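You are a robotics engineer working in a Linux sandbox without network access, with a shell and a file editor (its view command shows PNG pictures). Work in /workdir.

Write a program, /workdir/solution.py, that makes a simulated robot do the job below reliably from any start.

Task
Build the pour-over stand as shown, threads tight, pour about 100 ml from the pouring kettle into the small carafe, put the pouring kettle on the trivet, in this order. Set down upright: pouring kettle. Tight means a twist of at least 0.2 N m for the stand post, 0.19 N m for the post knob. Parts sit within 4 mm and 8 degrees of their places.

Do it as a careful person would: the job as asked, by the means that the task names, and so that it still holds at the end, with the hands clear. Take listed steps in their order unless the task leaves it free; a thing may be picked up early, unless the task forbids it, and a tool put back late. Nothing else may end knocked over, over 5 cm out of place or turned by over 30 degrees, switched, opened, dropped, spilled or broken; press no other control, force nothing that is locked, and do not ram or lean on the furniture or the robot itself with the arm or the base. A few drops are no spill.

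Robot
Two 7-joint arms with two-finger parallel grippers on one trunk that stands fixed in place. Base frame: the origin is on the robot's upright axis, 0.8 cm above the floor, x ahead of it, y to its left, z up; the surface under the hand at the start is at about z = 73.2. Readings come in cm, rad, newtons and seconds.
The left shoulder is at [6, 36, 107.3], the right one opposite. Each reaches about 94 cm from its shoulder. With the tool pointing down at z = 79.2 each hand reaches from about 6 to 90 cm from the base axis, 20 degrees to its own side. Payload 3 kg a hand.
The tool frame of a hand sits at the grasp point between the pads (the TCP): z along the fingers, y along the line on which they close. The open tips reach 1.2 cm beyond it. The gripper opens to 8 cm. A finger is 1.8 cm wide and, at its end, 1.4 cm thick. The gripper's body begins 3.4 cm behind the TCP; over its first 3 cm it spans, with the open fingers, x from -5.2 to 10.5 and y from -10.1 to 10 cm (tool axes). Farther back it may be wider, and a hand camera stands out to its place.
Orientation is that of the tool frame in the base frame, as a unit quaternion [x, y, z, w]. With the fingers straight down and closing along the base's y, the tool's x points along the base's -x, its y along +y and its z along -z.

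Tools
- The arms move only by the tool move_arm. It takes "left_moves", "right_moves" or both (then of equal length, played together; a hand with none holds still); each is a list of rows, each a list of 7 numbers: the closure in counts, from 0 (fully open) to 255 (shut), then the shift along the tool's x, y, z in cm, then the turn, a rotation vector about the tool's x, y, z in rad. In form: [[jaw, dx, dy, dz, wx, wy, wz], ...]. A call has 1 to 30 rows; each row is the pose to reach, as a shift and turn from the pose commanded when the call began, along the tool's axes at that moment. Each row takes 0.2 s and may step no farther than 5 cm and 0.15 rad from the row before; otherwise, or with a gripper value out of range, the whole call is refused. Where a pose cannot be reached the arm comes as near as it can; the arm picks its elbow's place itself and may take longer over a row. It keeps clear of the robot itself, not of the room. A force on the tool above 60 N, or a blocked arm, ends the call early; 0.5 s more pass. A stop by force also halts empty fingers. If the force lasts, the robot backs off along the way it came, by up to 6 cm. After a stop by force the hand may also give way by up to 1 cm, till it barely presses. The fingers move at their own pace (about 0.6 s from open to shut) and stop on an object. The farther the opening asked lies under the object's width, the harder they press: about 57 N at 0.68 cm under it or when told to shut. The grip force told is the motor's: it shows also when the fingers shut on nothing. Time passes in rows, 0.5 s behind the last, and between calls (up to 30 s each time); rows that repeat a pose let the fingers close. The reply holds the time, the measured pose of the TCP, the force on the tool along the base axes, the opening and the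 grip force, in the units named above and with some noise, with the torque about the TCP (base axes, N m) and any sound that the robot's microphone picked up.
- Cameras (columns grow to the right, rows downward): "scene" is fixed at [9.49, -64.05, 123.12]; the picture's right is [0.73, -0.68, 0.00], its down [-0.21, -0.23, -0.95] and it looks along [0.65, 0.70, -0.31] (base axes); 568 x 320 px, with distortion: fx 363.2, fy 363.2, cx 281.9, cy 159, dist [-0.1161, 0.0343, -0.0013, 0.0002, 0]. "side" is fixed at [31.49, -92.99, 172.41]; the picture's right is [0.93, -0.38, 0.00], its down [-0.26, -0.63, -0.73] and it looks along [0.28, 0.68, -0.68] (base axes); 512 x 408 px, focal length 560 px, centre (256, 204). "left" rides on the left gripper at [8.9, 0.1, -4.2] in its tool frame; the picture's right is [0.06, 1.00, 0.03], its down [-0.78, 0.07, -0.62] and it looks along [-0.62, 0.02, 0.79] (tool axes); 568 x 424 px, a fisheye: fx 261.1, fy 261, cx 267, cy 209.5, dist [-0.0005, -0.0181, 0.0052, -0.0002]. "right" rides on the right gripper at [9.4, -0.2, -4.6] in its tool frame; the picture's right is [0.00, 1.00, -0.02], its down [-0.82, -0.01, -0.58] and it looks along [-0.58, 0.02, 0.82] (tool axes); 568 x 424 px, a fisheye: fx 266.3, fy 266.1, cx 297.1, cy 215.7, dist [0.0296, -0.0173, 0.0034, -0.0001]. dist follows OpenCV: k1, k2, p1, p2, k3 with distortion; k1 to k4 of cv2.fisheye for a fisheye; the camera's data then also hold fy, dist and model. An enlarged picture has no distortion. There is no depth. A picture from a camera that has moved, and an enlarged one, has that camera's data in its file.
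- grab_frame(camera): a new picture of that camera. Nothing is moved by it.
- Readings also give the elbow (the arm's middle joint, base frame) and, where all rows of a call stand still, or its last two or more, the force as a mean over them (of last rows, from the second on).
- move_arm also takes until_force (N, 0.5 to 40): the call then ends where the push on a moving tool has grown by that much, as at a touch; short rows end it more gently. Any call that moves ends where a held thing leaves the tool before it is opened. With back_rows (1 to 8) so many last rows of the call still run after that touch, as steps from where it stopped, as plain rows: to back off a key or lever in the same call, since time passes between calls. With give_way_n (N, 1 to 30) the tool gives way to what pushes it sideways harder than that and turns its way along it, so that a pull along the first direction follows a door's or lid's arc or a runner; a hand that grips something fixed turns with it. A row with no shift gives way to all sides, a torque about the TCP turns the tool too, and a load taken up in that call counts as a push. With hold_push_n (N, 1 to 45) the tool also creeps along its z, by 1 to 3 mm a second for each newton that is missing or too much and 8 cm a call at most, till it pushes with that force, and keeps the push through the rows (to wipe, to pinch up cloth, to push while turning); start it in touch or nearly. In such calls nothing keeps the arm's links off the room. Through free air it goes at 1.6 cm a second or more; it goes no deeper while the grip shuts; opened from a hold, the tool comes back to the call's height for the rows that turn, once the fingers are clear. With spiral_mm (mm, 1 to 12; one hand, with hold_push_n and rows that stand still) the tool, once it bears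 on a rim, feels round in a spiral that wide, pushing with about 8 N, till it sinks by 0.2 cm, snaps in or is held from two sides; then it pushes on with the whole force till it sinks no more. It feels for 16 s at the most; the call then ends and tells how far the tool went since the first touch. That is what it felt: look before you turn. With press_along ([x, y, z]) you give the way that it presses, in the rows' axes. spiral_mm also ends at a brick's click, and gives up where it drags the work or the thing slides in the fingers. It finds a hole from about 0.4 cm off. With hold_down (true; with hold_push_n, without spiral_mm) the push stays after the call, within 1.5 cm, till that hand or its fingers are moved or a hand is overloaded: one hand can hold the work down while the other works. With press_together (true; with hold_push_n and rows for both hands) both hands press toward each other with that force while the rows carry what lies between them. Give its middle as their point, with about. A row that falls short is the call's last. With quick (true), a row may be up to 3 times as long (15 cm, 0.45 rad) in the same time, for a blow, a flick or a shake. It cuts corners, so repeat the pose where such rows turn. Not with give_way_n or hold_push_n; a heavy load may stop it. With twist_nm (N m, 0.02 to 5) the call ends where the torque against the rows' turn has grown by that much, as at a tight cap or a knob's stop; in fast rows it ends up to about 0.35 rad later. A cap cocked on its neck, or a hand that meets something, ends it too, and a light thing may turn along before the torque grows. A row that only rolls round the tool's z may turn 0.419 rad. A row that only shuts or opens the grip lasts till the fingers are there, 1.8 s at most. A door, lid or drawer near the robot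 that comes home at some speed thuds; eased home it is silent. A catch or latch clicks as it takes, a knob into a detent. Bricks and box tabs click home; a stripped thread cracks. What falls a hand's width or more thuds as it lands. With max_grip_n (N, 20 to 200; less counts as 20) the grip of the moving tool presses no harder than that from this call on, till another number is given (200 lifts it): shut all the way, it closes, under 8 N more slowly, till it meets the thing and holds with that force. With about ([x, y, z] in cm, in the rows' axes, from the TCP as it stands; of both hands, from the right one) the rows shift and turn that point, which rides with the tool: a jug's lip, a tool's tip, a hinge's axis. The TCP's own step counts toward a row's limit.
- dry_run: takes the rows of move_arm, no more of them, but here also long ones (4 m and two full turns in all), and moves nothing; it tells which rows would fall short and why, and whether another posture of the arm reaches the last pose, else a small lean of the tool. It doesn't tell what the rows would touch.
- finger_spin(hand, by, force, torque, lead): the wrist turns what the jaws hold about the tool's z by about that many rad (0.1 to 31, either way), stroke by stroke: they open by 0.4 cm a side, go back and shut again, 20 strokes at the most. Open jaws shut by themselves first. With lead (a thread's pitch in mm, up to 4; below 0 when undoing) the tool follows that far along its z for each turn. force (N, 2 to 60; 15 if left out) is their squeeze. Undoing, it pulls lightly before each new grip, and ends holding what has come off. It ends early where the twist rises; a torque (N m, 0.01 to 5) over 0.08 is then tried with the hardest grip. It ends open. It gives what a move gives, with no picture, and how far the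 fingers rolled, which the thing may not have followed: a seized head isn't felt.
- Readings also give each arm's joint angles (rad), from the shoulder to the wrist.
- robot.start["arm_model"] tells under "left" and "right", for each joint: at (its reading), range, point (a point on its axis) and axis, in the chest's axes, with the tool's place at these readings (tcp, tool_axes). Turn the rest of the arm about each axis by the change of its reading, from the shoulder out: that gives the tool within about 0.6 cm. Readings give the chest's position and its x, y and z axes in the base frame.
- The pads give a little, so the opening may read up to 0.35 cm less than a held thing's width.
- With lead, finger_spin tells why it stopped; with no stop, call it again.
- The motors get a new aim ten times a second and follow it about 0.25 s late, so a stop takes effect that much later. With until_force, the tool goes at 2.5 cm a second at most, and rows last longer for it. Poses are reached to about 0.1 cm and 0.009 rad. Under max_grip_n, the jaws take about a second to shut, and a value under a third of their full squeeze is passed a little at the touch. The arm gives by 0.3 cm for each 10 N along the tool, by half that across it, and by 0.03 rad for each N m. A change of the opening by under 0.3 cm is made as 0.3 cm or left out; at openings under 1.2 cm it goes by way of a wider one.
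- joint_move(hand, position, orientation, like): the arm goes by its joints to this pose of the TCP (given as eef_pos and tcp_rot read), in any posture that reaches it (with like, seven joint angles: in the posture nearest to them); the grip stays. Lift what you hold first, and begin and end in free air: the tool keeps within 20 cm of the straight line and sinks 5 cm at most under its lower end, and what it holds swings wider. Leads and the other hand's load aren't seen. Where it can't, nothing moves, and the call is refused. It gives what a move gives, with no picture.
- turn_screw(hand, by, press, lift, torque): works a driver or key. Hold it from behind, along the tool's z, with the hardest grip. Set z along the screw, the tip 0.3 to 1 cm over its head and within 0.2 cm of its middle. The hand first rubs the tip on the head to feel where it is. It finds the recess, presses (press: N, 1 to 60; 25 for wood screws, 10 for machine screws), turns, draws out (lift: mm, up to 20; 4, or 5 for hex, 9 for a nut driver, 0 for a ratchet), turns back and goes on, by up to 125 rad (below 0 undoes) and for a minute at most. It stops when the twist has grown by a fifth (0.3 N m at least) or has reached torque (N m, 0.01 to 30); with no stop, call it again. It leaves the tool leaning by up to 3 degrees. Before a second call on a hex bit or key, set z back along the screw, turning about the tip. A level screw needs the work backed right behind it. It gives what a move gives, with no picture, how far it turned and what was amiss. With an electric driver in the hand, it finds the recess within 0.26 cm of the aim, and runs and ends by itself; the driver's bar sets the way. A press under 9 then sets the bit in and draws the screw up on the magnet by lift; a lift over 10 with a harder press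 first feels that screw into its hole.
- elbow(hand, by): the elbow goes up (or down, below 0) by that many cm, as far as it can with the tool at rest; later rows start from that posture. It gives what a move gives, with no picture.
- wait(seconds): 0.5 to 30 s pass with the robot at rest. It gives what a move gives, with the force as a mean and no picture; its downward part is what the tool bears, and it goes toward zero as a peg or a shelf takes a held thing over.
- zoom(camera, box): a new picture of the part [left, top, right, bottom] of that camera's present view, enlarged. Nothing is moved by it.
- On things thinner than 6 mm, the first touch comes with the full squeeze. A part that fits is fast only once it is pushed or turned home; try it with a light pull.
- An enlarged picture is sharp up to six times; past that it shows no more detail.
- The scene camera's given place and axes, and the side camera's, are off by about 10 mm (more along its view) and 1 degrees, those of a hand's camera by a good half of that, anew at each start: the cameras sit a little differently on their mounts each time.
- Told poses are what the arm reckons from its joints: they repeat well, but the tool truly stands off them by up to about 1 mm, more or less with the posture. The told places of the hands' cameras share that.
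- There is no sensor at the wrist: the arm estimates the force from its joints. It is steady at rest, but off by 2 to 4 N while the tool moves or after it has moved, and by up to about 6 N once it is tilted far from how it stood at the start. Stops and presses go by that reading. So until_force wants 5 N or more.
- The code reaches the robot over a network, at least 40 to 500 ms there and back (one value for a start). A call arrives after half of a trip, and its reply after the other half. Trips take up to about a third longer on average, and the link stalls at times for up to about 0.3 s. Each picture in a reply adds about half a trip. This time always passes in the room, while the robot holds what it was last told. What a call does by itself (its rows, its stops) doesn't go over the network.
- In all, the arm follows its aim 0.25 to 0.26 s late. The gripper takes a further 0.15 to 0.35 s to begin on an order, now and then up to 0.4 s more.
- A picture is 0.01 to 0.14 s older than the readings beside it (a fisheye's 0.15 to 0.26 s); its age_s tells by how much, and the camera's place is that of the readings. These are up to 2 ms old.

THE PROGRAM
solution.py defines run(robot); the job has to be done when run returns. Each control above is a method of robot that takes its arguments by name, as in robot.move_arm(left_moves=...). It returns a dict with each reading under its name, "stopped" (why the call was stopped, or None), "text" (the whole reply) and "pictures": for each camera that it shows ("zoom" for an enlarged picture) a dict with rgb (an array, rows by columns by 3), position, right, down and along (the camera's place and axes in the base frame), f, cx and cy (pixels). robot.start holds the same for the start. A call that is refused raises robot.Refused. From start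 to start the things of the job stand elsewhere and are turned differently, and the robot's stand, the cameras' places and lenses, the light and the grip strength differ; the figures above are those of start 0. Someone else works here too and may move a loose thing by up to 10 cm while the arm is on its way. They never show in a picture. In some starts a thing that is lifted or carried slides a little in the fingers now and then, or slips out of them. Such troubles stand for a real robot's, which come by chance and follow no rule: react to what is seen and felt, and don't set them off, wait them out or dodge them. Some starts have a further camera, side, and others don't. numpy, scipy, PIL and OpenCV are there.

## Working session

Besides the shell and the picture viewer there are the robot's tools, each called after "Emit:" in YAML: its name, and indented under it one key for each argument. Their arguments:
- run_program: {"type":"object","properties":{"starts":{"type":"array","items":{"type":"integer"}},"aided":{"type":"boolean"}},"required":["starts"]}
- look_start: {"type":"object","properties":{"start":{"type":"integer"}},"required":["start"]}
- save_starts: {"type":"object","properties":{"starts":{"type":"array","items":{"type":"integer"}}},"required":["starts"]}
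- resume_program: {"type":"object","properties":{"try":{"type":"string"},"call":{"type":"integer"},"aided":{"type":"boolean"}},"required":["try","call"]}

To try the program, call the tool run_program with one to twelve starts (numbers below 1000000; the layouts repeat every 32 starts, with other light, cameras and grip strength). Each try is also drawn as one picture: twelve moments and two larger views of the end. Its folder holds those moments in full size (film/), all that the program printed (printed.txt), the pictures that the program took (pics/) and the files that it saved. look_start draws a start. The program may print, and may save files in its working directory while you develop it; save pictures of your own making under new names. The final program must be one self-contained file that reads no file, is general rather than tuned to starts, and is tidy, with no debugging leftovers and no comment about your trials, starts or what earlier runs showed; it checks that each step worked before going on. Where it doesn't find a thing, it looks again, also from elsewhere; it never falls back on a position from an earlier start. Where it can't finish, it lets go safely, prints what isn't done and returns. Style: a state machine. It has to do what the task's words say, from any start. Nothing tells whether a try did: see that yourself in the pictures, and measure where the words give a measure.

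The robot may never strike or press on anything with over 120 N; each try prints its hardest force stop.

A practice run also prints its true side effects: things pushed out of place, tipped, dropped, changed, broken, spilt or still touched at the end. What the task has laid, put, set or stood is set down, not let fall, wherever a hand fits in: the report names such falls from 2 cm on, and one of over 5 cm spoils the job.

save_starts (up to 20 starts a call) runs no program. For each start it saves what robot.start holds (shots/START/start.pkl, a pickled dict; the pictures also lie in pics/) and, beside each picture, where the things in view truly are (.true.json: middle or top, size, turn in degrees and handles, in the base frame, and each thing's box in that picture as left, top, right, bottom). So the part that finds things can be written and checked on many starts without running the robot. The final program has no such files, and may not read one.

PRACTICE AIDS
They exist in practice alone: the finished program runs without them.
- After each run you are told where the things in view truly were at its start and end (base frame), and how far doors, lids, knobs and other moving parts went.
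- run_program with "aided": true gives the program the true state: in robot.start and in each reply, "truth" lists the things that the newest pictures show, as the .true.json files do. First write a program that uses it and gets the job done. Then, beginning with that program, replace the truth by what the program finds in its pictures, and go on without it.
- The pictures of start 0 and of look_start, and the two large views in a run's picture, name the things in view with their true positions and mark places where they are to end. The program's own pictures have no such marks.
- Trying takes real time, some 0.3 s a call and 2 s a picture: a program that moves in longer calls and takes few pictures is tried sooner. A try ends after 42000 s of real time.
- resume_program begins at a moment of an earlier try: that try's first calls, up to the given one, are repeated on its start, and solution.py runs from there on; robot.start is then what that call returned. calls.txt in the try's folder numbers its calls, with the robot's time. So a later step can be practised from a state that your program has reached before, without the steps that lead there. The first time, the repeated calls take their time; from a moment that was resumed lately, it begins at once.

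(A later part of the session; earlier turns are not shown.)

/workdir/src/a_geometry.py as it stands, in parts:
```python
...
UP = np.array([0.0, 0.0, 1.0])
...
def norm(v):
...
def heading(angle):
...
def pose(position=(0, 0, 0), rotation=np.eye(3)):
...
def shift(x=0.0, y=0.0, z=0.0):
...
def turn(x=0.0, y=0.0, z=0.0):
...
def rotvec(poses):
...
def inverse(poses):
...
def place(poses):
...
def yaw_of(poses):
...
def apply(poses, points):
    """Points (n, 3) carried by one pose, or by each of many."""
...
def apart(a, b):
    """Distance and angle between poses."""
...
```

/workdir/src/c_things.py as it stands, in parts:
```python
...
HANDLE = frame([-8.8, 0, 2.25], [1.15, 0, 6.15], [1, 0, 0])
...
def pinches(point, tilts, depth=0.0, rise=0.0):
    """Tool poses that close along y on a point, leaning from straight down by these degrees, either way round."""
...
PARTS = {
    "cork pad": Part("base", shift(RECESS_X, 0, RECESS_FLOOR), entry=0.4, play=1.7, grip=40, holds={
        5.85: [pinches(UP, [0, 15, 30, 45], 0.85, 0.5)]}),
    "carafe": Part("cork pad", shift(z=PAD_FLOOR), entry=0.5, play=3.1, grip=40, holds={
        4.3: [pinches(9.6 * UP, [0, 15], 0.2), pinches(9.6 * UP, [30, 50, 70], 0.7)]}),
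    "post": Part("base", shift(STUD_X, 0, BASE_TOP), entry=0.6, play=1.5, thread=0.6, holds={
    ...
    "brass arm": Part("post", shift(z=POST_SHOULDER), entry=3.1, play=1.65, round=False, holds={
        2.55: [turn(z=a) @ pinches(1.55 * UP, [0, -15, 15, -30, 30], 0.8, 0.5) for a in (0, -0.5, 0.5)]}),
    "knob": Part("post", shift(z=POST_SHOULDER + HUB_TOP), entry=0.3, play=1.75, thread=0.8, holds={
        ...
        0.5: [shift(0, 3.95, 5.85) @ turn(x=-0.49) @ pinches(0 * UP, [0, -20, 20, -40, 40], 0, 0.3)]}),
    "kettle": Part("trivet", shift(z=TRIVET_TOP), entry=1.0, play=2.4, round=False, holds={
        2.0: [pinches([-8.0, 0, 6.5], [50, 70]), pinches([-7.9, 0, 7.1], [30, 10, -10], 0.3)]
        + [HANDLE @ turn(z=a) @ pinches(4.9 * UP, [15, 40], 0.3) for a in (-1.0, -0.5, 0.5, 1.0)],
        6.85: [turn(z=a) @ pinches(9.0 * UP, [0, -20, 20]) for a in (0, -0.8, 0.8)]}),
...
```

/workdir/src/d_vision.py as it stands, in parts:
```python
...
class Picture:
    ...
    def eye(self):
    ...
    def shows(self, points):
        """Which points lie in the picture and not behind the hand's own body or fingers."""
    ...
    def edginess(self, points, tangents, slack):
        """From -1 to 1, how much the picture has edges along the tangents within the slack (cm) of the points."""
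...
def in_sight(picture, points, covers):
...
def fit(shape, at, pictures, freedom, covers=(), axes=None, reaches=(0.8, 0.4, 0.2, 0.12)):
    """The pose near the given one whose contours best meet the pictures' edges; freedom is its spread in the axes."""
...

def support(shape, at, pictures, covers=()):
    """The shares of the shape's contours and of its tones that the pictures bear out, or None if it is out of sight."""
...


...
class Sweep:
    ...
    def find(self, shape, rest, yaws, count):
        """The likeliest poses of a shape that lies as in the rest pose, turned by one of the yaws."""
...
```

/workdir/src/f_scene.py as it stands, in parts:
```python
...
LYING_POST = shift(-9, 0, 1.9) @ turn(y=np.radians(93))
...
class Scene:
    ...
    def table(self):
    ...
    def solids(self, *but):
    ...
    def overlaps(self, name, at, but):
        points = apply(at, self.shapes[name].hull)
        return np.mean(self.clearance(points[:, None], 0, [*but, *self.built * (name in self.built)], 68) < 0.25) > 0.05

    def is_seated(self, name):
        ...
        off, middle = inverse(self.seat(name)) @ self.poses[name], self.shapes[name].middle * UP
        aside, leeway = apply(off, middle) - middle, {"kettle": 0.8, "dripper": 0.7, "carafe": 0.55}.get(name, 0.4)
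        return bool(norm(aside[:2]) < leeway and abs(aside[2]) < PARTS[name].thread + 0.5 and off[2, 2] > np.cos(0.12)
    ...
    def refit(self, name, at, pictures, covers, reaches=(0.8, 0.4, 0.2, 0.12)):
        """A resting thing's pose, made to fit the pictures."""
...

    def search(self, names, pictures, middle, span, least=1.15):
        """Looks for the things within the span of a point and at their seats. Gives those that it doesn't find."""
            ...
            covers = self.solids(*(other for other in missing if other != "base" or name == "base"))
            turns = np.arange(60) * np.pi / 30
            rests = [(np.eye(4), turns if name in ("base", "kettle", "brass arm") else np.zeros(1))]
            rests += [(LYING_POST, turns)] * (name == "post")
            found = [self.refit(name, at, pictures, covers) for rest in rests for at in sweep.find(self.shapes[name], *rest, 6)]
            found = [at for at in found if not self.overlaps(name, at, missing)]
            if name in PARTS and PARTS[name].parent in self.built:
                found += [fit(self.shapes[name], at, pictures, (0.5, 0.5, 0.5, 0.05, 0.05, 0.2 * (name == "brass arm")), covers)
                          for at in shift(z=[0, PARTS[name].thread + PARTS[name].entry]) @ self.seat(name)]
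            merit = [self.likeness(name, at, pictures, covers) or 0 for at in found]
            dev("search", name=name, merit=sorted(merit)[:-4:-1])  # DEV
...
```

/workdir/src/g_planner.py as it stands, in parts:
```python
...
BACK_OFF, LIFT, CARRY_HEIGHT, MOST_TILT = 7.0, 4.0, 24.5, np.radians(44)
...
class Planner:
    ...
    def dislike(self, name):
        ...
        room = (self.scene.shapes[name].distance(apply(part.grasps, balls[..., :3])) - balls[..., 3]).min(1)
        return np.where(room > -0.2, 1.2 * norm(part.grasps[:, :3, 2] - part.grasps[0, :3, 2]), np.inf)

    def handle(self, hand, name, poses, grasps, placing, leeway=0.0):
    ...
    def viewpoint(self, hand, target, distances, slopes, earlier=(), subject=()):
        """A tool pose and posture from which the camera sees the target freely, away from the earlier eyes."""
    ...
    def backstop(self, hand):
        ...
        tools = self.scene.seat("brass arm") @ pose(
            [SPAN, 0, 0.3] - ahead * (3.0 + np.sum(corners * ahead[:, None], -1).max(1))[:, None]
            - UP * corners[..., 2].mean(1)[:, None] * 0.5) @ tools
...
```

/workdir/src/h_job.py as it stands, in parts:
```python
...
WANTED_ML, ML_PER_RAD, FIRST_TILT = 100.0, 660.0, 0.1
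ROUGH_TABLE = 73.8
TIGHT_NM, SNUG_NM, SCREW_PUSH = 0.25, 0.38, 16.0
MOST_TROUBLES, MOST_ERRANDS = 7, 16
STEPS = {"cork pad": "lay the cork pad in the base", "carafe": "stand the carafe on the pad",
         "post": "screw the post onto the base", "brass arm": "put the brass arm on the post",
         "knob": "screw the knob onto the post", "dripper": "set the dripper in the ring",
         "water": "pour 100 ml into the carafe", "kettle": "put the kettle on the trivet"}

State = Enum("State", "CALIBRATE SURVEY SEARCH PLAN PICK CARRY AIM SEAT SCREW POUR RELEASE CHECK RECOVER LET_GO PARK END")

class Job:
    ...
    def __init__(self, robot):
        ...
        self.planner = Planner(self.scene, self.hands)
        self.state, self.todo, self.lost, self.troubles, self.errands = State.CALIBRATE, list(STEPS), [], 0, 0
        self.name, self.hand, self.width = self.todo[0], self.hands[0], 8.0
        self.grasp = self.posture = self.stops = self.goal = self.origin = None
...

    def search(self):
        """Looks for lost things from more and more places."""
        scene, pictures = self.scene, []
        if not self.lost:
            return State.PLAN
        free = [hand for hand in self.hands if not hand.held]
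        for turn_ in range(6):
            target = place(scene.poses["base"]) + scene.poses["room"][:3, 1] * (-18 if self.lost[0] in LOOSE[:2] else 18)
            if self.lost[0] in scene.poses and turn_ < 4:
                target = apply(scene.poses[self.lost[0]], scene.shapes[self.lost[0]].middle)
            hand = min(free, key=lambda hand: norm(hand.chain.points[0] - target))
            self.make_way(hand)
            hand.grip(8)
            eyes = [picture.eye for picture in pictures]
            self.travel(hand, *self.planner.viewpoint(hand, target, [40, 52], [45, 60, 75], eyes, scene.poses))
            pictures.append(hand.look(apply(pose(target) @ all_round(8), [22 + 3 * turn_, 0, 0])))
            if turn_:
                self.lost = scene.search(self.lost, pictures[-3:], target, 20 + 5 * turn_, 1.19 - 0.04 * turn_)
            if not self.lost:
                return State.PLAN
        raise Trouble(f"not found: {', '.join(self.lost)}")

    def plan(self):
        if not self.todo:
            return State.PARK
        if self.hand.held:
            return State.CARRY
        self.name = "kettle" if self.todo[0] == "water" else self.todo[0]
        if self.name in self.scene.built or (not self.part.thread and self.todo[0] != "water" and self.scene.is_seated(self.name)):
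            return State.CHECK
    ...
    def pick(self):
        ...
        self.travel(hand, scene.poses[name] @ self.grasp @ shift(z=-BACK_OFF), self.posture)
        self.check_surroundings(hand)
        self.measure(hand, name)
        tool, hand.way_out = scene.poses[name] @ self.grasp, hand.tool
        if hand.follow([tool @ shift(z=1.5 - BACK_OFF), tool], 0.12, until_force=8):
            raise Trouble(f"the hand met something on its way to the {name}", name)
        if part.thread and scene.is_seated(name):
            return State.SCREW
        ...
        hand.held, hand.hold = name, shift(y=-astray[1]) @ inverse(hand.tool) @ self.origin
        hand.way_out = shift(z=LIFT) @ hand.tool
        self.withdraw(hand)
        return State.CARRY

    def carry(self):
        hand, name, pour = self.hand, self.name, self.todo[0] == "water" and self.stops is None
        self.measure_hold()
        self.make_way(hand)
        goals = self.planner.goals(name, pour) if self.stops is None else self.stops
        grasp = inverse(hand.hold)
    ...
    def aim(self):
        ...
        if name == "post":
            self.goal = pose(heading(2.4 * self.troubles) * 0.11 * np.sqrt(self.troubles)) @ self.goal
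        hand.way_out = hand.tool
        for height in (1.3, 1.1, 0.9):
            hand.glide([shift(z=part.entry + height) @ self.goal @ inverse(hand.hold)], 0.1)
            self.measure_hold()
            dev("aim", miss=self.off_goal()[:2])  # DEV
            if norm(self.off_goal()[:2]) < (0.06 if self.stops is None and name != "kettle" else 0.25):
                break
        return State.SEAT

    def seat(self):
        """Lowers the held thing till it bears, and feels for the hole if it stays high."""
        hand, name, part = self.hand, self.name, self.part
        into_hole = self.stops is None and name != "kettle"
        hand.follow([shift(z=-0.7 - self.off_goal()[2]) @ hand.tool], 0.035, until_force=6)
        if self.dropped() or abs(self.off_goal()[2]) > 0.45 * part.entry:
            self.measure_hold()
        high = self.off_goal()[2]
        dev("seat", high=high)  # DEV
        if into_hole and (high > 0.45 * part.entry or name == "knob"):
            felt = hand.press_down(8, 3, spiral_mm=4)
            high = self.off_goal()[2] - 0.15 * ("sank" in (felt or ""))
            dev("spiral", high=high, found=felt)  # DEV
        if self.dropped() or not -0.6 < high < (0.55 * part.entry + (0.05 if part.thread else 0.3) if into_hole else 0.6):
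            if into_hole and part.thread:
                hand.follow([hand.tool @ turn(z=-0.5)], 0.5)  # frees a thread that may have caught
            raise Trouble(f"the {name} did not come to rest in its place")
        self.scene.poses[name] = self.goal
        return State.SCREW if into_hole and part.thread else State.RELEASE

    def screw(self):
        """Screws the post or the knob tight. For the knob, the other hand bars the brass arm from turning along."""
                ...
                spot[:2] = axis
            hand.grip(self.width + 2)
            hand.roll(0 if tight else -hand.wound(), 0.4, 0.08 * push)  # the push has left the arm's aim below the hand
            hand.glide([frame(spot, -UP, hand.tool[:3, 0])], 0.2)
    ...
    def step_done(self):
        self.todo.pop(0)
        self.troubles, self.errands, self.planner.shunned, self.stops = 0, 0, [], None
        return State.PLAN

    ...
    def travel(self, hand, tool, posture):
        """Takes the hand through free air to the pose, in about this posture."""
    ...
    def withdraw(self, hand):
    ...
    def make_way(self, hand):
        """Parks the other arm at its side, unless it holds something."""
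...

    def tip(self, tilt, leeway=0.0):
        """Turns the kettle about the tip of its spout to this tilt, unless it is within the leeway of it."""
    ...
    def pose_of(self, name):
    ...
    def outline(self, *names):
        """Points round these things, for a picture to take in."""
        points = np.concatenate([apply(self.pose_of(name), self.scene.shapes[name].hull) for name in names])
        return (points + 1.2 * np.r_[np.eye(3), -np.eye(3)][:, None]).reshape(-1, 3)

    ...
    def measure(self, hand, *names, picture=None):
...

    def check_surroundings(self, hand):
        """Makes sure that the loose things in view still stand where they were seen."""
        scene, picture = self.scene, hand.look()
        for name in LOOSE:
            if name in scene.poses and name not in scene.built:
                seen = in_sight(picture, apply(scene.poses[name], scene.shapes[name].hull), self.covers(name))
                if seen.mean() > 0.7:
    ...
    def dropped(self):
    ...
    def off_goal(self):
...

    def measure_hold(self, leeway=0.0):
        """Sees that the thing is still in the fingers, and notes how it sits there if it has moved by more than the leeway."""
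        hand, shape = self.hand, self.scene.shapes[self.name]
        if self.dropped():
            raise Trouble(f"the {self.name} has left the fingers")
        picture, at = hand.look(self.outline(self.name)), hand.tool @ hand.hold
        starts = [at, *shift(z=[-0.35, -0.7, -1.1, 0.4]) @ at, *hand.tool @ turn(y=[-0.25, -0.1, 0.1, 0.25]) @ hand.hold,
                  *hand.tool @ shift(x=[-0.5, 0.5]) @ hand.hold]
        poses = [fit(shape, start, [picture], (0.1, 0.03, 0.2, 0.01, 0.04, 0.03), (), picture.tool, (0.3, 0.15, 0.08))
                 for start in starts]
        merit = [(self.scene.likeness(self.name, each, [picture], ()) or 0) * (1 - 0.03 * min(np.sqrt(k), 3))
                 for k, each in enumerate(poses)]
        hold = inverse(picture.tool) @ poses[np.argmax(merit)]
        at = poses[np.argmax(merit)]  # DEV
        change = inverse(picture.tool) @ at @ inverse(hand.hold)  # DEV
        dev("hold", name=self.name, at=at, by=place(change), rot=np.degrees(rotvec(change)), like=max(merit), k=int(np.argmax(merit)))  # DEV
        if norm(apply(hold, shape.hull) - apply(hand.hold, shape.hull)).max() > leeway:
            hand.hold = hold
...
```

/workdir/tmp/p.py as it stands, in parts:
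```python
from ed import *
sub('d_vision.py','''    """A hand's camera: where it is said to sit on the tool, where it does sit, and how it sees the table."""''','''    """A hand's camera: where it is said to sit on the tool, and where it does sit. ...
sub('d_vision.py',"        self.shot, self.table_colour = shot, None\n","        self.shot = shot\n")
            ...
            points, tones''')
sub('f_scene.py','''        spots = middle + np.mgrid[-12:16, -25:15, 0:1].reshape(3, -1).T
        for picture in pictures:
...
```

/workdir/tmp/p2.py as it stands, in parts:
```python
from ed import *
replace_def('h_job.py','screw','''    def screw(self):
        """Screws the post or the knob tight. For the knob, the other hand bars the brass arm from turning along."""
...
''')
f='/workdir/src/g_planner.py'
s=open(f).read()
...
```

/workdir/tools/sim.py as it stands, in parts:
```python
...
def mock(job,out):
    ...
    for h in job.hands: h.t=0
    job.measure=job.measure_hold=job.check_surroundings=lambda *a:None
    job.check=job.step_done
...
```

```bash
cd /workdir/tools && grep -n "^SCREW\|^RELEASE" ../runs/047_start6/log.txt | cut -c1-70; awk '/^SCREW ..knob/,/^RELEASE/' ../runs/047_start6/log.txt | tail -26 | cut -c1-150; python - <<'E'
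from rl import *
n=0; rows=[]
for r in records('047_start6'):
    if r[0]=='snap': n=r[3]; st=(r[2]['state'],r[2]['job']['todo'][:1]); s=['left','right'][r[2]['hand']]; o=['right','left'][r[2]['hand']]
    if r[0]=='call':
        n+=1
        if st==('SCREW',['knob']) and r[1]=='move_arm':
            k,q=r[2],r[3]; rows.append(f"{n} {'W' if s+'_moves' in k else 'H'} {k.get('twist_nm','')} {q[s+'_eef_pos']} F{q[s+'_force']} q7 {q[s+'_joint angles'][6]} gap {q[s+'_finger_gap']} | H {q[o+'_eef_pos']} F{q[o+'_force']} {(q.get('stopped') or '')[:18]}")
print(*rows[-22:],sep='\n')
E
```

```text
30:RELEASE ['cork pad'] right  call 56 t 93.5 cpu 15 cost 0.9
47:RELEASE ['carafe'] left  call 81 t 141.6 cpu 18 cost 0.8
62:RELEASE ['post'] left via call 104 t 191.9 cpu 25 cost 2.0
82:SCREW ['post'] left  call 130 t 240.9 cpu 29 cost 0.9
118:RELEASE ['post'] left  call 187 t 366.5 cpu 31 cost 0.9
140:RELEASE ['brass arm'] left  call 214 t 429.6 cpu 35 cost 0.9
155:RELEASE ['knob'] left via call 234 t 465.7 cpu 38 cost 0.9
170:SCREW ['knob'] left  call 256 t 515.6 cpu 40 cost 1.1
213:RELEASE ['knob'] left  call 337 t 707.3 cpu 42 cost 3.6
233:RELEASE ['dripper'] left  call 368 t 764.2 cpu 44 cost 0.8
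304:RELEASE ['kettle'] right  call 496 t 971.3 cpu 52 cost 4.1
    measure p92 base by=[ 0.  0. -0.] like=1.41 err=[-0.01  0.   -0.08]
    twist p92 withstood=False drag=-0.02
    stroke p92 turned=3.6 dz=0.11 off=[-0.02 -0.01 -0.14] force=[-3.7  1.6 15.2] gap=2.58
    measure p93 base by=[ 0.04 -0.01 -0.  ] like=1.4 err=[ 0.03 -0.   -0.08]
    twist p93 withstood=False drag=0.18
    stroke p93 turned=3.6 dz=0.1 off=[ 0.02 -0.02  0.01] force=[-2.9  4.2 15.2] gap=2.52
    measure p94 base by=[ 0.05  0.01 -0.  ] like=1.41 err=[ 0.08  0.01 -0.08]
    twist p94 withstood=False drag=-0.09
    stroke p94 turned=3.6 dz=0.11 off=[ 0.05  0.01 -0.11] force=[-1.8  0.8 14.8] gap=2.56
    measure p95 base by=[-0.03  0.   -0.  ] like=1.4 err=[ 0.05  0.01 -0.08]
    twist p95 withstood=False drag=0.0
    stroke p95 turned=3.59 dz=0.08 off=[ 0.12  0.01 -0.1 ] force=[ 0.3  2.3 14.8] gap=2.64
    measure p96 base by=[-0.01 -0.01 -0.  ] like=1.41 err=[ 0.04  0.   -0.08]
    twist p96 withstood=False drag=0.01
    stroke p96 turned=3.6 dz=0.09 off=[ 0.11  0.03 -0.08] force=[ 1.7  1.1 15. ] gap=2.68
    measure p97 base by=[ 0.06 -0.06 -0.  ] like=1.44 err=[ 0.09 -0.06 -0.08]
    twist p97 withstood=True drag=-0.24
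    measure p98 base by=[-0.01  0.   -0.  ] like=1.41 err=[ 0.08 -0.05 -0.08]
    twist p98 withstood=True drag=-0.12
    measure p99 base by=[ 0.01 -0.02 -0.  ] like=1.42 err=[ 0.09 -0.07 -0.08]
    twist p99 withstood=True drag=-0.08
    measure p100 base by=[-0.01  0.01 -0.  ] like=1.4 err=[ 0.08 -0.06 -0.08]
    twist p100 withstood=True drag=-0.07
    stroke p100 turned=0.6 dz=0.03 off=[ 0.11  0.02 -0.06] force=[-0.4  1.1  1.4] gap=2.66
    screw p100 to_go=-2.48 vain=1
RELEASE ['knob'] left  call 337 t 707.3 cpu 42 cost 3.6
310 W  [77.41, 6.48, 93.65] F[0.9, -0.3, -1.1] q7 -2.583 gap 4.66 | H [73.08, -5.38, 90.6] F[-1.5, 0.8, 2.5] 
311 W  [77.43, 6.53, 93.81] F[1.5, 1.1, -0.3] q7 1.016 gap 4.66 | H [73.09, -5.39, 90.59] F[-1.5, -0.2, 2.8] 
312 W  [77.32, 6.42, 93.65] F[2.2, 0.5, -0.9] q7 1.016 gap 4.66 | H [73.09, -5.38, 90.6] F[-1.6, -0.1, 2.9] 
313 H  [77.32, 6.43, 93.64] F[2.3, 0.6, -0.9] q7 1.016 gap 4.66 | H [73.16, -5.32, 90.6] F[-2.4, 0.4, 2.4] 
314 W  [77.37, 6.45, 93.66] F[1.9, -1.3, -0.9] q7 1.012 gap 2.64 | H [73.17, -5.32, 90.61] F[-2.5, 0.4, 2.3] 
315 W 0.32 [77.5, 6.48, 93.58] F[0.3, 2.3, 14.8] q7 -2.58 gap 2.64 | H [73.18, -5.31, 90.62] F[-2.0, -0.5, 1.4] 
317 W  [77.5, 6.49, 93.58] F[0.9, 0.0, -1.4] q7 -2.587 gap 4.64 | H [73.21, -5.31, 90.59] F[-1.1, -0.3, 1.3] 
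318 W  [77.35, 6.43, 93.75] F[1.2, 0.0, -1.0] q7 1.021 gap 4.64 | H [73.21, -5.31, 90.58] F[-1.3, 1.1, 1.0] 
319 W  [77.36, 6.46, 93.61] F[1.2, -0.8, -1.1] q7 1.018 gap 4.64 | H [73.21, -5.3, 90.58] F[-1.3, 1.1, 1.0] 
320 W  [77.37, 6.44, 93.61] F[1.7, -1.5, -1.0] q7 1.018 gap 2.68 | H [73.21, -5.3, 90.58] F[-1.3, 1.0, 1.0] 
321 W 0.32 [77.49, 6.5, 93.52] F[1.7, 1.1, 15.0] q7 -2.583 gap 2.68 | H [73.14, -5.33, 90.71] F[-2.6, -0.5, 4.9] 
323 W  [77.49, 6.49, 93.51] F[1.4, 0.3, -1.1] q7 -2.583 gap 4.68 | H [73.21, -5.27, 90.58] F[-1.1, 1.1, 1.5] 
324 W  [77.33, 6.49, 93.69] F[0.7, -0.6, -1.7] q7 1.021 gap 4.68 | H [73.22, -5.3, 90.57] F[-2.4, 1.1, 2.2] 
325 W  [77.45, 6.46, 93.48] F[0.9, -0.9, -0.4] q7 1.016 gap 4.68 | H [73.22, -5.3, 90.57] F[-2.4, 1.0, 2.2] 
326 W  [77.44, 6.48, 93.48] F[-0.1, -0.1, -0.4] q7 1.016 gap 2.68 | H [73.22, -5.3, 90.57] F[-2.4, 1.0, 2.1] 
327 W 0.32 [77.44, 6.48, 93.47] F[0.1, -0.5, -0.9] q7 0.557 gap 2.68 | H [73.22, -5.29, 90.58] F[-3.2, 1.1, 1.8] stopped in row 7 (
329 W 0.38 [77.46, 6.49, 93.46] F[-0.5, 0.3, 1.3] q7 0.45 gap 2.68 | H [73.23, -5.29, 90.59] F[-2.2, 1.4, 2.4] stopped in row 8 (
331 W 0.38 [77.49, 6.49, 93.46] F[-1.8, 1.1, 2.6] q7 0.431 gap 2.66 | H [73.19, -5.32, 90.57] F[-3.9, 1.3, 1.8] stopped in row 5 (
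333 W 0.38 [77.49, 6.49, 93.45] F[-0.4, 1.1, 1.4] q7 0.421 gap 2.66 | H [73.2, -5.3, 90.57] F[-3.1, 1.8, 1.0] stopped in row 5 (
335 W  [77.51, 6.48, 93.39] F[1.7, -0.7, -1.0] q7 0.422 gap 4.66 | H [73.2, -5.31, 90.56] F[-3.1, 1.8, 1.1] 
336 W  [77.52, 6.45, 94.66] F[1.0, 1.0, -1.1] q7 0.422 gap 4.66 | H [73.2, -5.31, 90.55] F[-2.7, 1.7, 1.3] 
337 W  [77.38, 6.48, 93.52] F[1.3, 0.4, -1.3] q7 0.419 gap 4.66 | H [73.2, -5.31, 90.55] F[-2.7, 1.8, 1.3] 
```

```bash
cd /workdir; cp -r src tmp/src_047; PYTHONPATH=tools python - <<'E'
from ed import *
# things
sub('c_things.py','''play=2.4, round=False, holds={
        2.0: [pinches([-8.0, 0, 6.5], [50, 70]), pinches([-7.9, 0, 7.1], [30, 10, -10], 0.3)]
        + [HANDLE @ turn(z=a) @ pinches(4.9 * UP, [15, 40], 0.3) for a in (-1.0, -0.5, 0.5, 1.0)],''','''play=1.9, round=False, holds={
        2.0: [HANDLE @ turn(z=side * a) @ pinches(4.9 * UP, tilts, 0.3)
              for a, tilts in ((1.2, [50, 70]), (1.02, [37, 60]), (0.8, [20]), (0.3, [10, 50])) for side in (1, -1)],''')
sub('c_things.py','[0, -15, 15, -30, 30], 0.8, 0.5','[0, -13, 13, -26, 26], 0.8, 0.4')
sub('g_planner.py','''        return np.where(room > -0.2, 1.2 * norm(part.grasps[:, :3, 2] - part.grasps[0, :3, 2]), np.inf)
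''','''        cost = 1.2 * norm(part.grasps[:, :3, 2] - part.grasps[0, :3, 2])
        if name == "kettle":  # its weight turns the handle between pads that close across the kettle's plane
            cost = (9 + 12 * len(self.shunned)) * part.grasps[:, 1, 1] ** 2 * part.for_seat
        return np.where(room > -0.2, cost, np.inf)
''')
# vision
sub('d_vision.py','''def support(shape, at, pictures, covers=()):''','''def likeliest(shape, poses, offsets, pictures, count):
    """Of the poses, each shifted by the best of the offsets, those whose contours meet the most edges."""
    scores = np.zeros((len(poses), len(offsets)))
    for score, at in zip(scores, poses):
        for picture in pictures:
            points, tangents, weight = shape.contour(apply(inverse(at), picture.eye))
            points, tangents = apply(at, points), tangents @ at[:3, :3].T
            seen = np.flatnonzero(picture.shows(points))[::len(points) // 200 + 1]
            if len(seen) > 8:
                score += picture.edginess(points[seen] + offsets[:, None], tangents[seen], 0.3) @ weight[seen] / weight[seen].sum()
    best = np.argsort(-scores.max(1))[:count]
    return pose(offsets[scores[best].argmax(1)]) @ poses[best]


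def support(shape, at, pictures, covers=()):''')
# scene
sub('f_scene.py',' < 0.25) > 0.05',' < 0.25) > 0.1')
sub('f_scene.py','''"carafe": 0.55}.get(name, 0.4)''','''"carafe": 0.55}.get(name, 0.45)''')
sub('f_scene.py','''    def search(self, names''','''    def refit_held(self, name, hold, picture, far=False):
        """The likeness of a thing between the fingers, and how it sits there after a small or a far slide or turn."""
        shape, tool = self.shapes[name], picture.tool
        if far:
            holds = turn(y=np.arange(-1.6, 1.6, 0.06)) @ hold
            if not PARTS[name].round:
                holds = np.concatenate([holds, turn(*np.outer(hold[:3, 2], np.arange(-0.8, 0.8, 0.06))) @ hold])
            starts = likeliest(shape, tool @ holds, np.mgrid[-2:2:0.3, 0:1, -2:2:0.3].reshape(3, -1).T @ tool[:3, :3].T, [picture], 8)
        else:
            starts = [*shift(z=[0, -0.35, -0.7, -1.1, 0.4]) @ tool @ hold, *tool @ turn(y=[-0.25, -0.1, 0.1, 0.25]) @ hold,
                      *tool @ shift(x=[-0.5, 0.5]) @ hold]
        poses = [fit(shape, start, [picture], (0.1, 0.03, 0.2, 0.01, 0.04, 0.03), (), tool, (0.3, 0.15, 0.08)) for start in starts]
        merit = [(self.likeness(name, at, [picture], ()) or 0) * (1 - 0.03 * min(np.sqrt(k), 3)) for k, at in enumerate(poses)]
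        return max(merit), inverse(tool) @ poses[np.argmax(merit)]

    def moved(self, pictures, covers=()):
        """The loose things that should be in plain sight in the pictures, but are not where they were seen."""
        names = []
        for name in (name for name in LOOSE if name in self.poses and name not in self.built):
            hull, hiding = apply(self.poses[name], self.shapes[name].hull), [*self.solids(name), *covers]
            showing = [picture for picture in pictures if in_sight(picture, hull, hiding).mean() > 0.7]
            likeness = self.likeness(name, self.refit(name, self.poses[name], showing, hiding, (0.5, 0.25)), showing, hiding)
            if (likeness or 2) < 1.1: dev("around", name=name, like=likeness)  # DEV
            if likeness is not None and likeness < 0.8:
                names.append(name)
        return names

    def on_table(self, name, sweep, covers):
        """Poses in which the swept pictures may show the thing resting on the table."""
        shape, turns = self.shapes[name], np.arange(60) * np.pi / 30
        starts = sweep.find(shape, np.eye(4), turns if name in ("base", "kettle", "brass arm") else np.zeros(1), 6)
        if name == "post":
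            lying = [self.refit(name, at, sweep.pictures, covers, (0.8, 0.4)) for at in sweep.find(shape, LYING_POST, turns, 6)]
            slid = np.concatenate([at @ shift(z=np.arange(-4, 4.1, 0.8)) for at in lying[:3]])
            starts += [*lying, *likeliest(shape, slid, np.zeros((1, 3)), sweep.pictures, 4)]
        return [self.refit(name, at, sweep.pictures, covers) for at in starts]

    def near_seat(self, name, pictures, covers):
        """Poses in which the pictures may show the thing at its seat, or stuck on the way there."""
        shape, part = self.shapes[name], PARTS[name]
        starts = [*shift(z=[0, part.thread + part.entry]) @ self.seat(name)]
        if name == "brass arm":
            swing, droop = np.mgrid[-3.1:3.1:0.06, 0.04:0.3:0.1].reshape(2, -1)
            starts += [*likeliest(shape, starts[0] @ turn(z=swing) @ turn(y=droop), np.outer(np.arange(0, 3, 0.4), UP), pictures, 5)]
        return [fit(shape, at, pictures, (0.5, 0.5, 0.5, 0.05, 0.05, 0.2 * (not part.round)), covers) for at in starts]

    def search(self, names''')
sub('f_scene.py','''            turns = np.arange(60) * np.pi / 30
            rests = [(np.eye(4), turns if name in ("base", "kettle", "brass arm") else np.zeros(1))]
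            rests += [(LYING_POST, turns)] * (name == "post")
            found = [self.refit(name, at, pictures, covers) for rest in rests for at in sweep.find(self.shapes[name], *rest, 6)]
            found = [at for at in found if not self.overlaps(name, at, missing)]
            if name in PARTS and PARTS[name].parent in self.built:
                found += [fit(self.shapes[name], at, pictures, (0.5, 0.5, 0.5, 0.05, 0.05, 0.2 * (name == "brass arm")), covers)
                          for at in shift(z=[0, PARTS[name].thread + PARTS[name].entry]) @ self.seat(name)]
''','''            found = [at for at in self.on_table(name, sweep, covers) if not self.overlaps(name, at, missing)]
            if name in PARTS and PARTS[name].parent in self.built:
                found += self.near_seat(name, pictures, covers)
''')
# job
sub('h_job.py','PLAN PICK CARRY','PLAN PICK LIFT CARRY')
sub('h_job.py','''        self.state, self.todo, self.lost, self.troubles, self.errands = State.CALIBRATE, list(STEPS), [], 0, 0
''','''        self.state, self.todo, self.lost = State.CALIBRATE, list(STEPS), []
        self.troubles = self.errands = self.misses = 0
''')
sub('h_job.py','''        self.troubles, self.errands, self.planner.shunned, self.stops = 0, 0, [], None
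''','''        self.troubles = self.errands = self.misses = 0
        self.planner.shunned, self.stops = [], None
''')
replace_def('h_job.py','search','''    def search(self):
        """Looks for the first of the lost things from more and more places, and for others that it may have pushed away."""
        scene, pictures = self.scene, []
        if not self.lost:
            return State.PLAN
        name, free = self.lost[0], [hand for hand in self.hands if not hand.held]
        for look in range(6):
            target = place(scene.poses["base"]) + scene.poses["room"][:3, 1] * (-18 if name in LOOSE[:2] else 18)
            if name in scene.poses and look < 4:
                target = apply(scene.poses[name], scene.shapes[name].middle)
            hand = min(free, key=lambda hand: norm(hand.chain.points[0] - target))
            self.make_way(hand)
            hand.grip(8)
            eyes = [picture.eye for picture in pictures]
            self.travel(hand, *self.planner.viewpoint(hand, target, [40, 52], [45, 60, 75], eyes, scene.poses))
            pictures.append(hand.look(target + AROUND * norm(place(hand.tool) - target) * (0.55 + 0.03 * look)))
            if look:
                doubted = self.lost + (scene.moved(pictures[-3:]) if look > 1 else [])
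                names = [each for each in ["base", *LOOSE] if each in doubted]
                missing = scene.search(names, pictures[-3:], target, 20 + 5 * look, 1.19 - 0.04 * look)
                self.lost = [each for each in self.lost if each in missing]
            if name not in self.lost:
                return State.SEARCH
        raise Trouble(f"the {name} was not found")
''')
sub('h_job.py','''        if self.hand.held:
            return State.CARRY
''','''        if self.hand.held:
            self.measure_hold()
            return State.CARRY
''')
sub('h_job.py','''        self.measure(hand, name)
        tool, hand.way_out = scene.poses[name] @ self.grasp, hand.tool
        if hand.follow([tool @ shift(z=1.5 - BACK_OFF), tool], 0.12, until_force=8):
            raise Trouble(f"the hand met something on its way to the {name}", name)
''','''        hand.way_out = hand.tool
        for distances in ([BACK_OFF - 1.5, 3.5], [0.0]):
            self.measure(hand, name)
            tool = scene.poses[name] @ self.grasp
            if hand.follow(tool @ shift(z=np.negative(distances)), 0.12, until_force=8):
                raise Trouble(f"the hand met something on its way to the {name}", name)
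''')
sub('h_job.py','''        hand.way_out = shift(z=LIFT) @ hand.tool
        self.withdraw(hand)
        return State.CARRY

    def carry(self):
        hand, name, pour = self.hand, self.name, self.todo[0] == "water" and self.stops is None
        self.measure_hold()
''','''        return State.LIFT

    def lift(self):
        """Raises the thing a little, and sets it back for another grasp if it sags in the fingers."""
        hand, name, low = self.hand, self.name, self.hand.tool
        hand.way_out = shift(z=2 if name == "kettle" else LIFT) @ low
        self.withdraw(hand)
        if self.measure_hold() > 0.07 and (name == "kettle" or self.troubles < 3):
            hand.follow([low], 0.1, until_force=14)
            self.scene.poses[name], hand.held, hand.way_out = self.origin, None, low @ shift(z=-BACK_OFF)
            self.planner.shunned.append((hand, self.posture))
            raise Trouble(f"the {name} sags in the fingers", name)
        return State.CARRY

    def carry(self):
        hand, name, pour = self.hand, self.name, self.todo[0] == "water" and self.stops is None
''')
sub('h_job.py','''        self.measure_hold()
        self.check_surroundings(hand)
''','''        if self.measure_hold() > 0.12:
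            raise Trouble(f"the {name} has turned in the fingers")
        self.check_surroundings(hand)
''')
sub('h_job.py','pose(heading(2.4 * self.troubles) * 0.11 * np.sqrt(self.troubles))','pose(heading(2.4 * self.misses) * 0.11 * np.sqrt(self.misses))')
sub('h_job.py','''            self.measure_hold()
            dev("aim"''','''            if self.measure_hold() > 0.12:
                raise Trouble(f"the {name} has turned in the fingers")
            dev("aim"''')
replace_def('h_job.py','seat','''    def seat(self):
        """Lowers the held thing till it bears, and feels for the hole if it stays high."""
        hand, name, part = self.hand, self.name, self.part
        into_hole, halfway = self.stops is None and name != "kettle", min(0.45 * part.entry, 0.5)
        hand.follow([shift(z=-0.7 - self.off_goal()[2]) @ hand.tool], 0.035, until_force=6)
        if self.dropped() or abs(self.off_goal()[2]) > halfway:
            self.measure_hold()
        high = self.off_goal()[2]
        dev("seat", high=high)  # DEV
        if into_hole and (high > halfway or name == "knob"):
            felt = hand.press_down(8, 3, spiral_mm=4)
            high = self.off_goal()[2] - 0.15 * ("sank" in (felt or ""))
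            dev("spiral", high=high, found=felt)  # DEV
        if self.dropped() or not -0.6 < high < (halfway + (0.1 if part.thread else 0.15 + 0.1 * self.misses) if into_hole else 0.6):
            self.misses += into_hole
            if into_hole and part.thread:
                hand.follow([hand.tool @ turn(z=-0.5)], 0.5)  # frees a thread that may have caught
            raise Trouble(f"the {name} did not come to rest in its place")
        self.scene.poses[name] = self.goal
        return State.SCREW if into_hole and part.thread else State.RELEASE
''')
sub('h_job.py','''            hand.grip(self.width + 2)
            hand.roll(0 if''','''            if tight and name == "knob":
                self.square_arm(push)
            hand.grip(self.width + 2)
            hand.roll(0 if''')
sub('h_job.py','''    def tip(self, tilt''','''    def square_arm(self, push):
        """Eases the tight knob back by the few degrees that bring the brass arm, which turns with it, over the carafe."""
        scene, covers = self.scene, self.covers("brass arm")
        seat, pictures = scene.seat("brass arm"), [hand.look(self.outline("brass arm")) for hand in self.hands]
        poses = [fit(scene.shapes["brass arm"], at, pictures, (0.15, 0.15, 0.1, 0.005, 0.01, 0.1), covers, at, (0.4, 0.2, 0.1))
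                 for at in seat @ turn(z=np.arange(-0.12, 0.05, 0.04))]
        merit = [scene.likeness("brass arm", at, pictures, covers) or 0 for at in poses]
        yaw = yaw_of(inverse(seat) @ poses[np.argmax(merit)])
        dev("square", yaw=np.degrees(yaw), like=max(merit))  # DEV
        if yaw < -0.01 and max(merit) > 0.7:
            self.hand.roll(max(yaw, -0.09), 0.02, hold_push_n=push)

    def tip(self, tilt''')
sub('h_job.py','1.2 * np.r_[np.eye(3), -np.eye(3)][:, None]','1.2 * AROUND[:, None]')
sub('h_job.py','''ROUGH_TABLE = 73.8
''','''ROUGH_TABLE = 73.8
AROUND = np.r_[np.eye(3), -np.eye(3)]
''')
replace_def('h_job.py','check_surroundings','''    def check_surroundings(self, hand):
        """Makes sure that the loose things in view still stand where they were seen."""
        load = [(self.scene.shapes[hand.held], self.pose_of(hand.held))] if hand.held else []
        if moved := self.scene.moved([hand.look()], load):
            raise Trouble(f"the {moved[0]} has been moved", *moved)
''')
replace_def('h_job.py','measure_hold','''    def measure_hold(self, leeway=0.0):
        """Sees how the thing sits in the fingers, and notes a change beyond the leeway. Gives the angle by which it has turned."""
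        hand, name, scene = self.hand, self.name, self.scene
        if self.dropped():
            raise Trouble(f"the {name} has left the fingers")
        likeness, hold = seen = scene.refit_held(name, hand.hold, hand.look(self.outline(name)))
        if likeness < 1.0:
            likeness, hold = max(seen, scene.refit_held(name, hand.hold, hand.look(), True), key=lambda seen: seen[0])
        change = hold @ inverse(hand.hold)  # DEV
        dev("hold", name=name, at=hand.tool @ hold, by=place(change), rot=np.degrees(rotvec(change)), like=likeness)  # DEV
        if likeness < 0.7 - 0.1 * self.troubles:
            raise Trouble(f"the {name} is not seen in the fingers")
        angle, hull = apart(hand.hold, hold)[1], scene.shapes[name].hull
        if norm(apply(hold, hull) - apply(hand.hold, hull)).max() > leeway:
            hand.hold = hold
        return angle
''')
sub('g_planner.py','ahead * (3.0 + np.sum','ahead * (3.4 + np.sum')
E
tail -5 src/h_job.py; sed -n '/^def turn/,/^def frame/p' src/a_geometry.py | head -20; cat tools/ed.py | tail -12; sed -n 30,60p tools/sim.py
```

```text
        return angle


def run(robot):
    Job(robot).run()
def turn(x=0.0, y=0.0, z=0.0):
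    vector = np.stack(np.broadcast_arrays(x, y, z), -1).astype(float)
    matrices = Rotation.from_rotvec(vector.reshape(-1, 3)).as_matrix()
    return pose(rotation=matrices.reshape(vector.shape[:-1] + (3, 3)))


def rotvec(poses):
    vectors = Rotation.from_matrix(poses[..., :3, :3].reshape(-1, 3, 3)).as_rotvec()
    return vectors.reshape(poses.shape[:-2] + (3,))


def inverse(poses):
    back = np.swapaxes(poses[..., :3, :3], -1, -2)
    return pose(-(back @ poses[..., :3, 3:])[..., 0], back)


def place(poses):
    return poses[..., :3, 3]


def sub(f,a,b,n=1):
    f='/workdir/src/'+f if not f.startswith(('/','tools','src')) else f
    s=open(f).read(); assert s.count(a)>=1,(f,a); assert n!=1 or s.count(a)==1,('many',f,a); open(f,'w').write(s.replace(a,b))
import re
def replace_def(f,name,new):
    """replaces a METHOD (or removes it if new is empty)"""
    f='/workdir/src/'+f; s=open(f).read()
    m=re.search(r'^( +)def '+name+r'\(.*?(?=^\1(def |@|# ---)|^\S|\Z)',s,flags=re.M|re.S); assert m,name
    tail=m.group(0)[len(m.group(0).rstrip()):]
    open(f,'w').write(s[:m.start()]+(new.strip('\n')+tail if new else '')+s[m.end():])
        job.tip(0.); return job.step_done()
    job.pour=pour
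def simulate(job,first='cork pad'):
    out=[]; mock(job,out); job.todo=list(STEPS)[list(STEPS).index(first):]; job.scene=job.planner.scene=job.scene.foreseen(first.replace('water','kettle')); job.troubles=0; job.stops=None; t=time.process_time()
    while job.state is not State.END:
        st=job.state
        try: job.state=getattr(job,st.name.lower())()
        except Trouble as e: out.append(f'TROUBLE {st.name}: {e}'); break
        if st is State.PLAN and job.state is State.PICK: out.append('%s:%s%s%.1f'%(job.name[:4],job.hand.side[0].upper(),'v'*(job.stops is not None),job.planner.last_cost))
        if st is State.SCREW and job.name=='knob': out.append('stop%.1f'%job.planner.last_cost)
    return ' '.join(out)+' | swing %.0f cpu %.0f'%(sum(h.t for h in job.hands),time.process_time()-t)
if __name__=='__main__':
    from multiprocessing import Pool
    first=[a for a in sys.argv[1:] if not a.isdigit()]
    def one(s): return f'{s} '+simulate(job_at(SC[s],state='PLAN'),*first)
    with Pool(2) as p:
        for l in p.imap(one,[int(v) for v in sys.argv[1:] if v.isdigit()] or range(16)): print(l,flush=True)
```

```bash
cd /workdir; python tools/build.py dev && cd tools && sed -i 's/job.measure=job.measure_hold=job.check_surroundings=lambda \*a:None/job.measure=job.measure_hold=job.check_surroundings=job.square_arm=lambda *a:0/' sim.py && cat > off1.py <<'E'
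from rl import *
from why import scene_of
for run,i in (('047:14',140),('047:14',143),('047:15',65),('047:15',66),('047:15',67),('047:12',93)):
    p=next(pics(run,[i])); sc=scene_of(p); n=p.meta['held']; t=time.process_time()
    a=sc.refit_held(n,p.meta['hold'],p); b=sc.refit_held(n,p.meta['hold'],p,True); at=p.tool@b[1]; T=p.meta['truth'][TN[n]]
    print(run,i,n,'near %.2f far %.2f'%(a[0],b[0]),'err',apply(at,sc.shapes[n].middle)-T['centre'],'tilt %.0f/%d'%(np.degrees(np.arccos(at[2,2])),T['tilt']),'cpu %.1f'%(time.process_time()-t))
for run,idx,n in (('047:7',[8,10,12,14],'post'),('047:7',[16,17],'post'),('047:7',[85,86,87],'brass arm'),('047:15',[73,74],'brass arm'),('047:15',[74,75,76],'brass arm')):
    P=list(pics(run,idx)); job=job_at(run,state='SEARCH',step=P[0].meta['step'][0]); sc=job.scene; t=time.process_time()
    for p in P: p.camera.mount=job.hands[p.meta['side']=='right'].camera.mount
    T=P[0].meta['truth'][TN[n]]; mv=sc.moved(P); names=[e for e in LOOSE if e in mv+[n]]
    miss=sc.search(names,P,np.r_[T['centre'][:2],sc.table]+[4,-5,0],30,1.1)
    print(run,n,'moved',mv,'missing',miss,n in sc.poses and (apply(sc.poses[n],sc.shapes[n].middle)-T['centre'],sc.likeness(n,sc.poses[n],P,sc.solids(n))),'cpu %.1f'%(time.process_time()-t))
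E
python off1.py; python sim.py
```

```text
2057 lines
047:14 140 kettle near 0.73 far 1.19 err [ 0.11 -0.04 -0.1 ] tilt 20/21 cpu 1.0
047:14 143 kettle near 0.40 far 1.22 err [ 0.02  0.23 -0.13] tilt 43/44 cpu 1.0
047:15 65 brass arm near 0.83 far 0.99 err [ 0.3  -0.23  0.06] tilt 18/20 cpu 0.6
047:15 66 brass arm near 0.41 far 0.49 err [2.98 2.14 6.73] tilt 92/27 cpu 0.6
047:15 67 brass arm near 0.56 far 0.69 err [3.09 2.39 6.91] tilt 92/27 cpu 0.7
047:12 93 knob near 1.15 far 1.10 err [-1.08  0.01 -0.4 ] tilt 11/180 cpu 0.3
047:7 post moved [] missing ['post'] False cpu 2.9
047:7 post moved [] missing [] (array([ 0.02,  0.07, -0.38]), np.float64(1.2008152840402757)) cpu 1.6
047:7 brass arm moved ['trivet', 'brass arm'] missing [] (array([ 0.06,  0.04, -0.14]), np.float64(1.4497400239329514)) cpu 3.6
047:15 brass arm moved ['brass arm'] missing [] (array([ 0.16,  0.03, -0.27]), np.float64(1.3458040687117752)) cpu 2.3
047:15 brass arm moved ['brass arm'] missing [] (array([ 0.12,  0.02, -0.26]), np.float64(1.3635183687817092)) cpu 3.4
0 cork:R2.5 cara:R2.0 post:Rv8.1 post:R1.6 bras:R2.6 knob:L2.2 stop2.6 drip:L1.7 kett:R3.2 view3.2 | swing 120 cpu 21
1 cork:L2.4 cara:L2.4 post:Lv8.4 post:L1.6 bras:L1.8 knob:L2.1 stop2.4 drip:L1.7 kett:R3.2 view3.2 | swing 125 cpu 17
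2 cara:Lv6.3 cork:L5.3 cara:R1.6 post:Rv20.4 post:Rv8.0 post:R1.7 bras:L1.7 knob:L2.2 stop3.5 drip:L1.7 kett:R3.7 view3.7 | swing 150 cpu 33
3 cork:L4.0 cara:L1.6 post:Lv18.7 post:Lv10.4 post:L1.6 bras:L2.6 knob:L2.1 stop2.7 drip:L1.8 kett:L3.6 view3.6 | swing 122 cpu 27
4 cork:R2.3 cara:L2.1 drip:Lv6.4 post:Lv9.4 post:L2.1 bras:L2.8 knob:L3.3 stop3.3 drip:L1.7 kett:R3.2 view3.2 | swing 144 cpu 22
5 cork:L2.1 cara:L2.2 drip:Rv6.7 post:Lv11.3 post:L1.7 bras:L1.7 knob:L2.1 stop2.9 drip:R1.8 kett:R3.3 view3.3 | swing 145 cpu 25
6 cork:R2.2 cara:L2.3 post:Lv15.3 post:Rv8.4 post:L1.7 bras:L2.1 knob:Lv7.8 knob:L2.3 stop3.1 drip:L1.7 kett:R7.6 view7.6 | swing 141 cpu 22
7 cork:L2.0 cara:L1.6 drip:Lv6.9 post:Lv24.3 post:Lv11.6 post:L1.9 bras:R2.8 knob:Lv10.6 knob:L2.1 stop2.6 drip:R1.7 kett:R3.9 view3.9 | swing 166 cpu 32
8 cork:R2.2 cara:R1.6 post:Rv11.6 post:R1.7 bras:R1.7 knob:R2.1 stop4.8 drip:R2.1 kett:R3.4 view3.4 | swing 112 cpu 16
9 cork:R2.0 cara:R1.8 post:Rv8.2 post:R1.6 bras:R1.7 knob:R2.1 stop4.9 drip:R1.9 kett:R6.0 view6.0 | swing 121 cpu 18
10 cork:L1.8 cara:L1.5 post:Lv10.5 post:L1.7 bras:L1.7 knob:L2.1 stop2.7 drip:L1.8 kett:R3.2 view3.2 | swing 116 cpu 18
11 knob:Lv7.7 cork:L2.4 cara:L1.9 post:Lv13.9 post:L1.6 bras:L2.0 knob:L2.1 stop2.7 drip:L1.8 kett:R3.2 view3.2 | swing 134 cpu 17
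12 cork:L3.6 cara:R1.6 post:Lv11.8 post:R1.6 bras:R2.4 drip:Lv6.5 knob:Lv7.7 knob:L2.1 stop3.3 drip:L1.7 kett:R3.6 view3.6 | swing 179 cpu 22
13 cork:L2.9 cara:L2.0 post:Lv8.7 post:L1.7 bras:L1.7 drip:Lv6.8 knob:Lv10.0 knob:L2.2 stop3.0 drip:L1.7 kett:Rv8.0 kett:R3.3 view3.3 | swing 172 cpu 24
14 cork:R1.8 cara:L2.0 post:Lv13.5 post:L1.9 bras:L5.2 knob:L2.5 stop3.2 drip:L1.7 kett:R3.8 view3.8 | swing 123 cpu 18
15 cork:L2.4 cara:L3.0 post:Lv14.5 post:L1.7 bras:L2.9 knob:L2.2 stop3.3 drip:L1.7 kett:R3.2 view3.2 | swing 131 cpu 16
```

```bash
cd /workdir && PYTHONPATH=tools python - <<'E'
from ed import *
sub('f_scene.py','''            holds = turn(y=np.arange(-1.6, 1.6, 0.06)) @ hold
            if not PARTS[name].round:
                holds = np.concatenate([holds, turn(*np.outer(hold[:3, 2], np.arange(-0.8, 0.8, 0.06))) @ hold])
''','''            pivot, swing = np.meshgrid(np.arange(-1.2, 1.2, 0.07), [0] if PARTS[name].round else np.linspace(-0.4, 0.4, 11))
            holds = turn(y=pivot.ravel()) @ turn(*np.outer(hold[:3, 2], swing)) @ hold
''')
E
python tools/build.py dev; cd tools; python off1.py | head -5; python - <<'E'
from rl import *
run='047:7'; n='post'
P=list(pics(run,[8,10,12,14])); job=job_at(run,state='SEARCH'); sc=job.scene
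for p in P: p.camera.mount=job.hands[p.meta['side']=='right'].camera.mount; p.gauge(apply(sc.poses["room"], np.mgrid[2:38, -70:-2, 0:1].reshape(3, -1).T))
m=place(sc.poses['base']); sw=Sweep(P,m-44,m+44,sc.table); T=P[0].meta['truth'][TN[n]]
for at in sc.on_table(n,sw,sc.solids(n))[6:]: print(apply(at,sc.shapes[n].middle)-T['centre'],at[:3,2],'%.2f'%(sc.likeness(n,at,P,sc.solids(n)) or 0),sc.overlaps(n,at,[n]))
E
```

```text
2056 lines
047:14 140 kettle near 0.73 far 1.22 err [0.12 0.07 0.07] tilt 21/21 cpu 3.2
047:14 143 kettle near 0.40 far 1.29 err [-0.02  0.09  0.09] tilt 44/44 cpu 3.5
047:15 65 brass arm near 0.83 far 1.40 err [ 0.04 -0.03 -0.08] tilt 20/20 cpu 2.1
047:15 66 brass arm near 0.41 far 0.92 err [-0.32 -0.54 -0.73] tilt 27/27 cpu 2.2
047:15 67 brass arm near 0.56 far 1.11 err [-0.3  -0.42 -0.76] tilt 26/27 cpu 2.8
[ -8.3  -29.    -0.45] [ 0.67 -0.74 -0.05] 0.43 False
[ 23.42 -42.59  -0.39] [-0.04  1.   -0.05] 0.56 True
[ -9.97 -27.16  -0.29] [ 0.64 -0.77 -0.05] 0.42 True
[ 1.12 -0.83 -0.21] [-0.9   0.42 -0.06] 0.96 False
[ -3.75 -34.82  -0.24] [ 0.53 -0.84 -0.07] 0.44 True
[ -5.13 -32.56  -0.11] [ 0.53 -0.84 -0.08] 0.44 False
[ -8.32 -29.05  -0.45] [ 0.66 -0.75 -0.05] 0.44 False
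[ -8.3  -29.    -0.45] [ 0.67 -0.74 -0.05] 0.43 False
[ 23.15 -41.15  -0.36] [-0.07  1.   -0.04] 0.63 True
[ 23.16 -41.16  -0.37] [-0.07  1.   -0.04] 0.61 True
```

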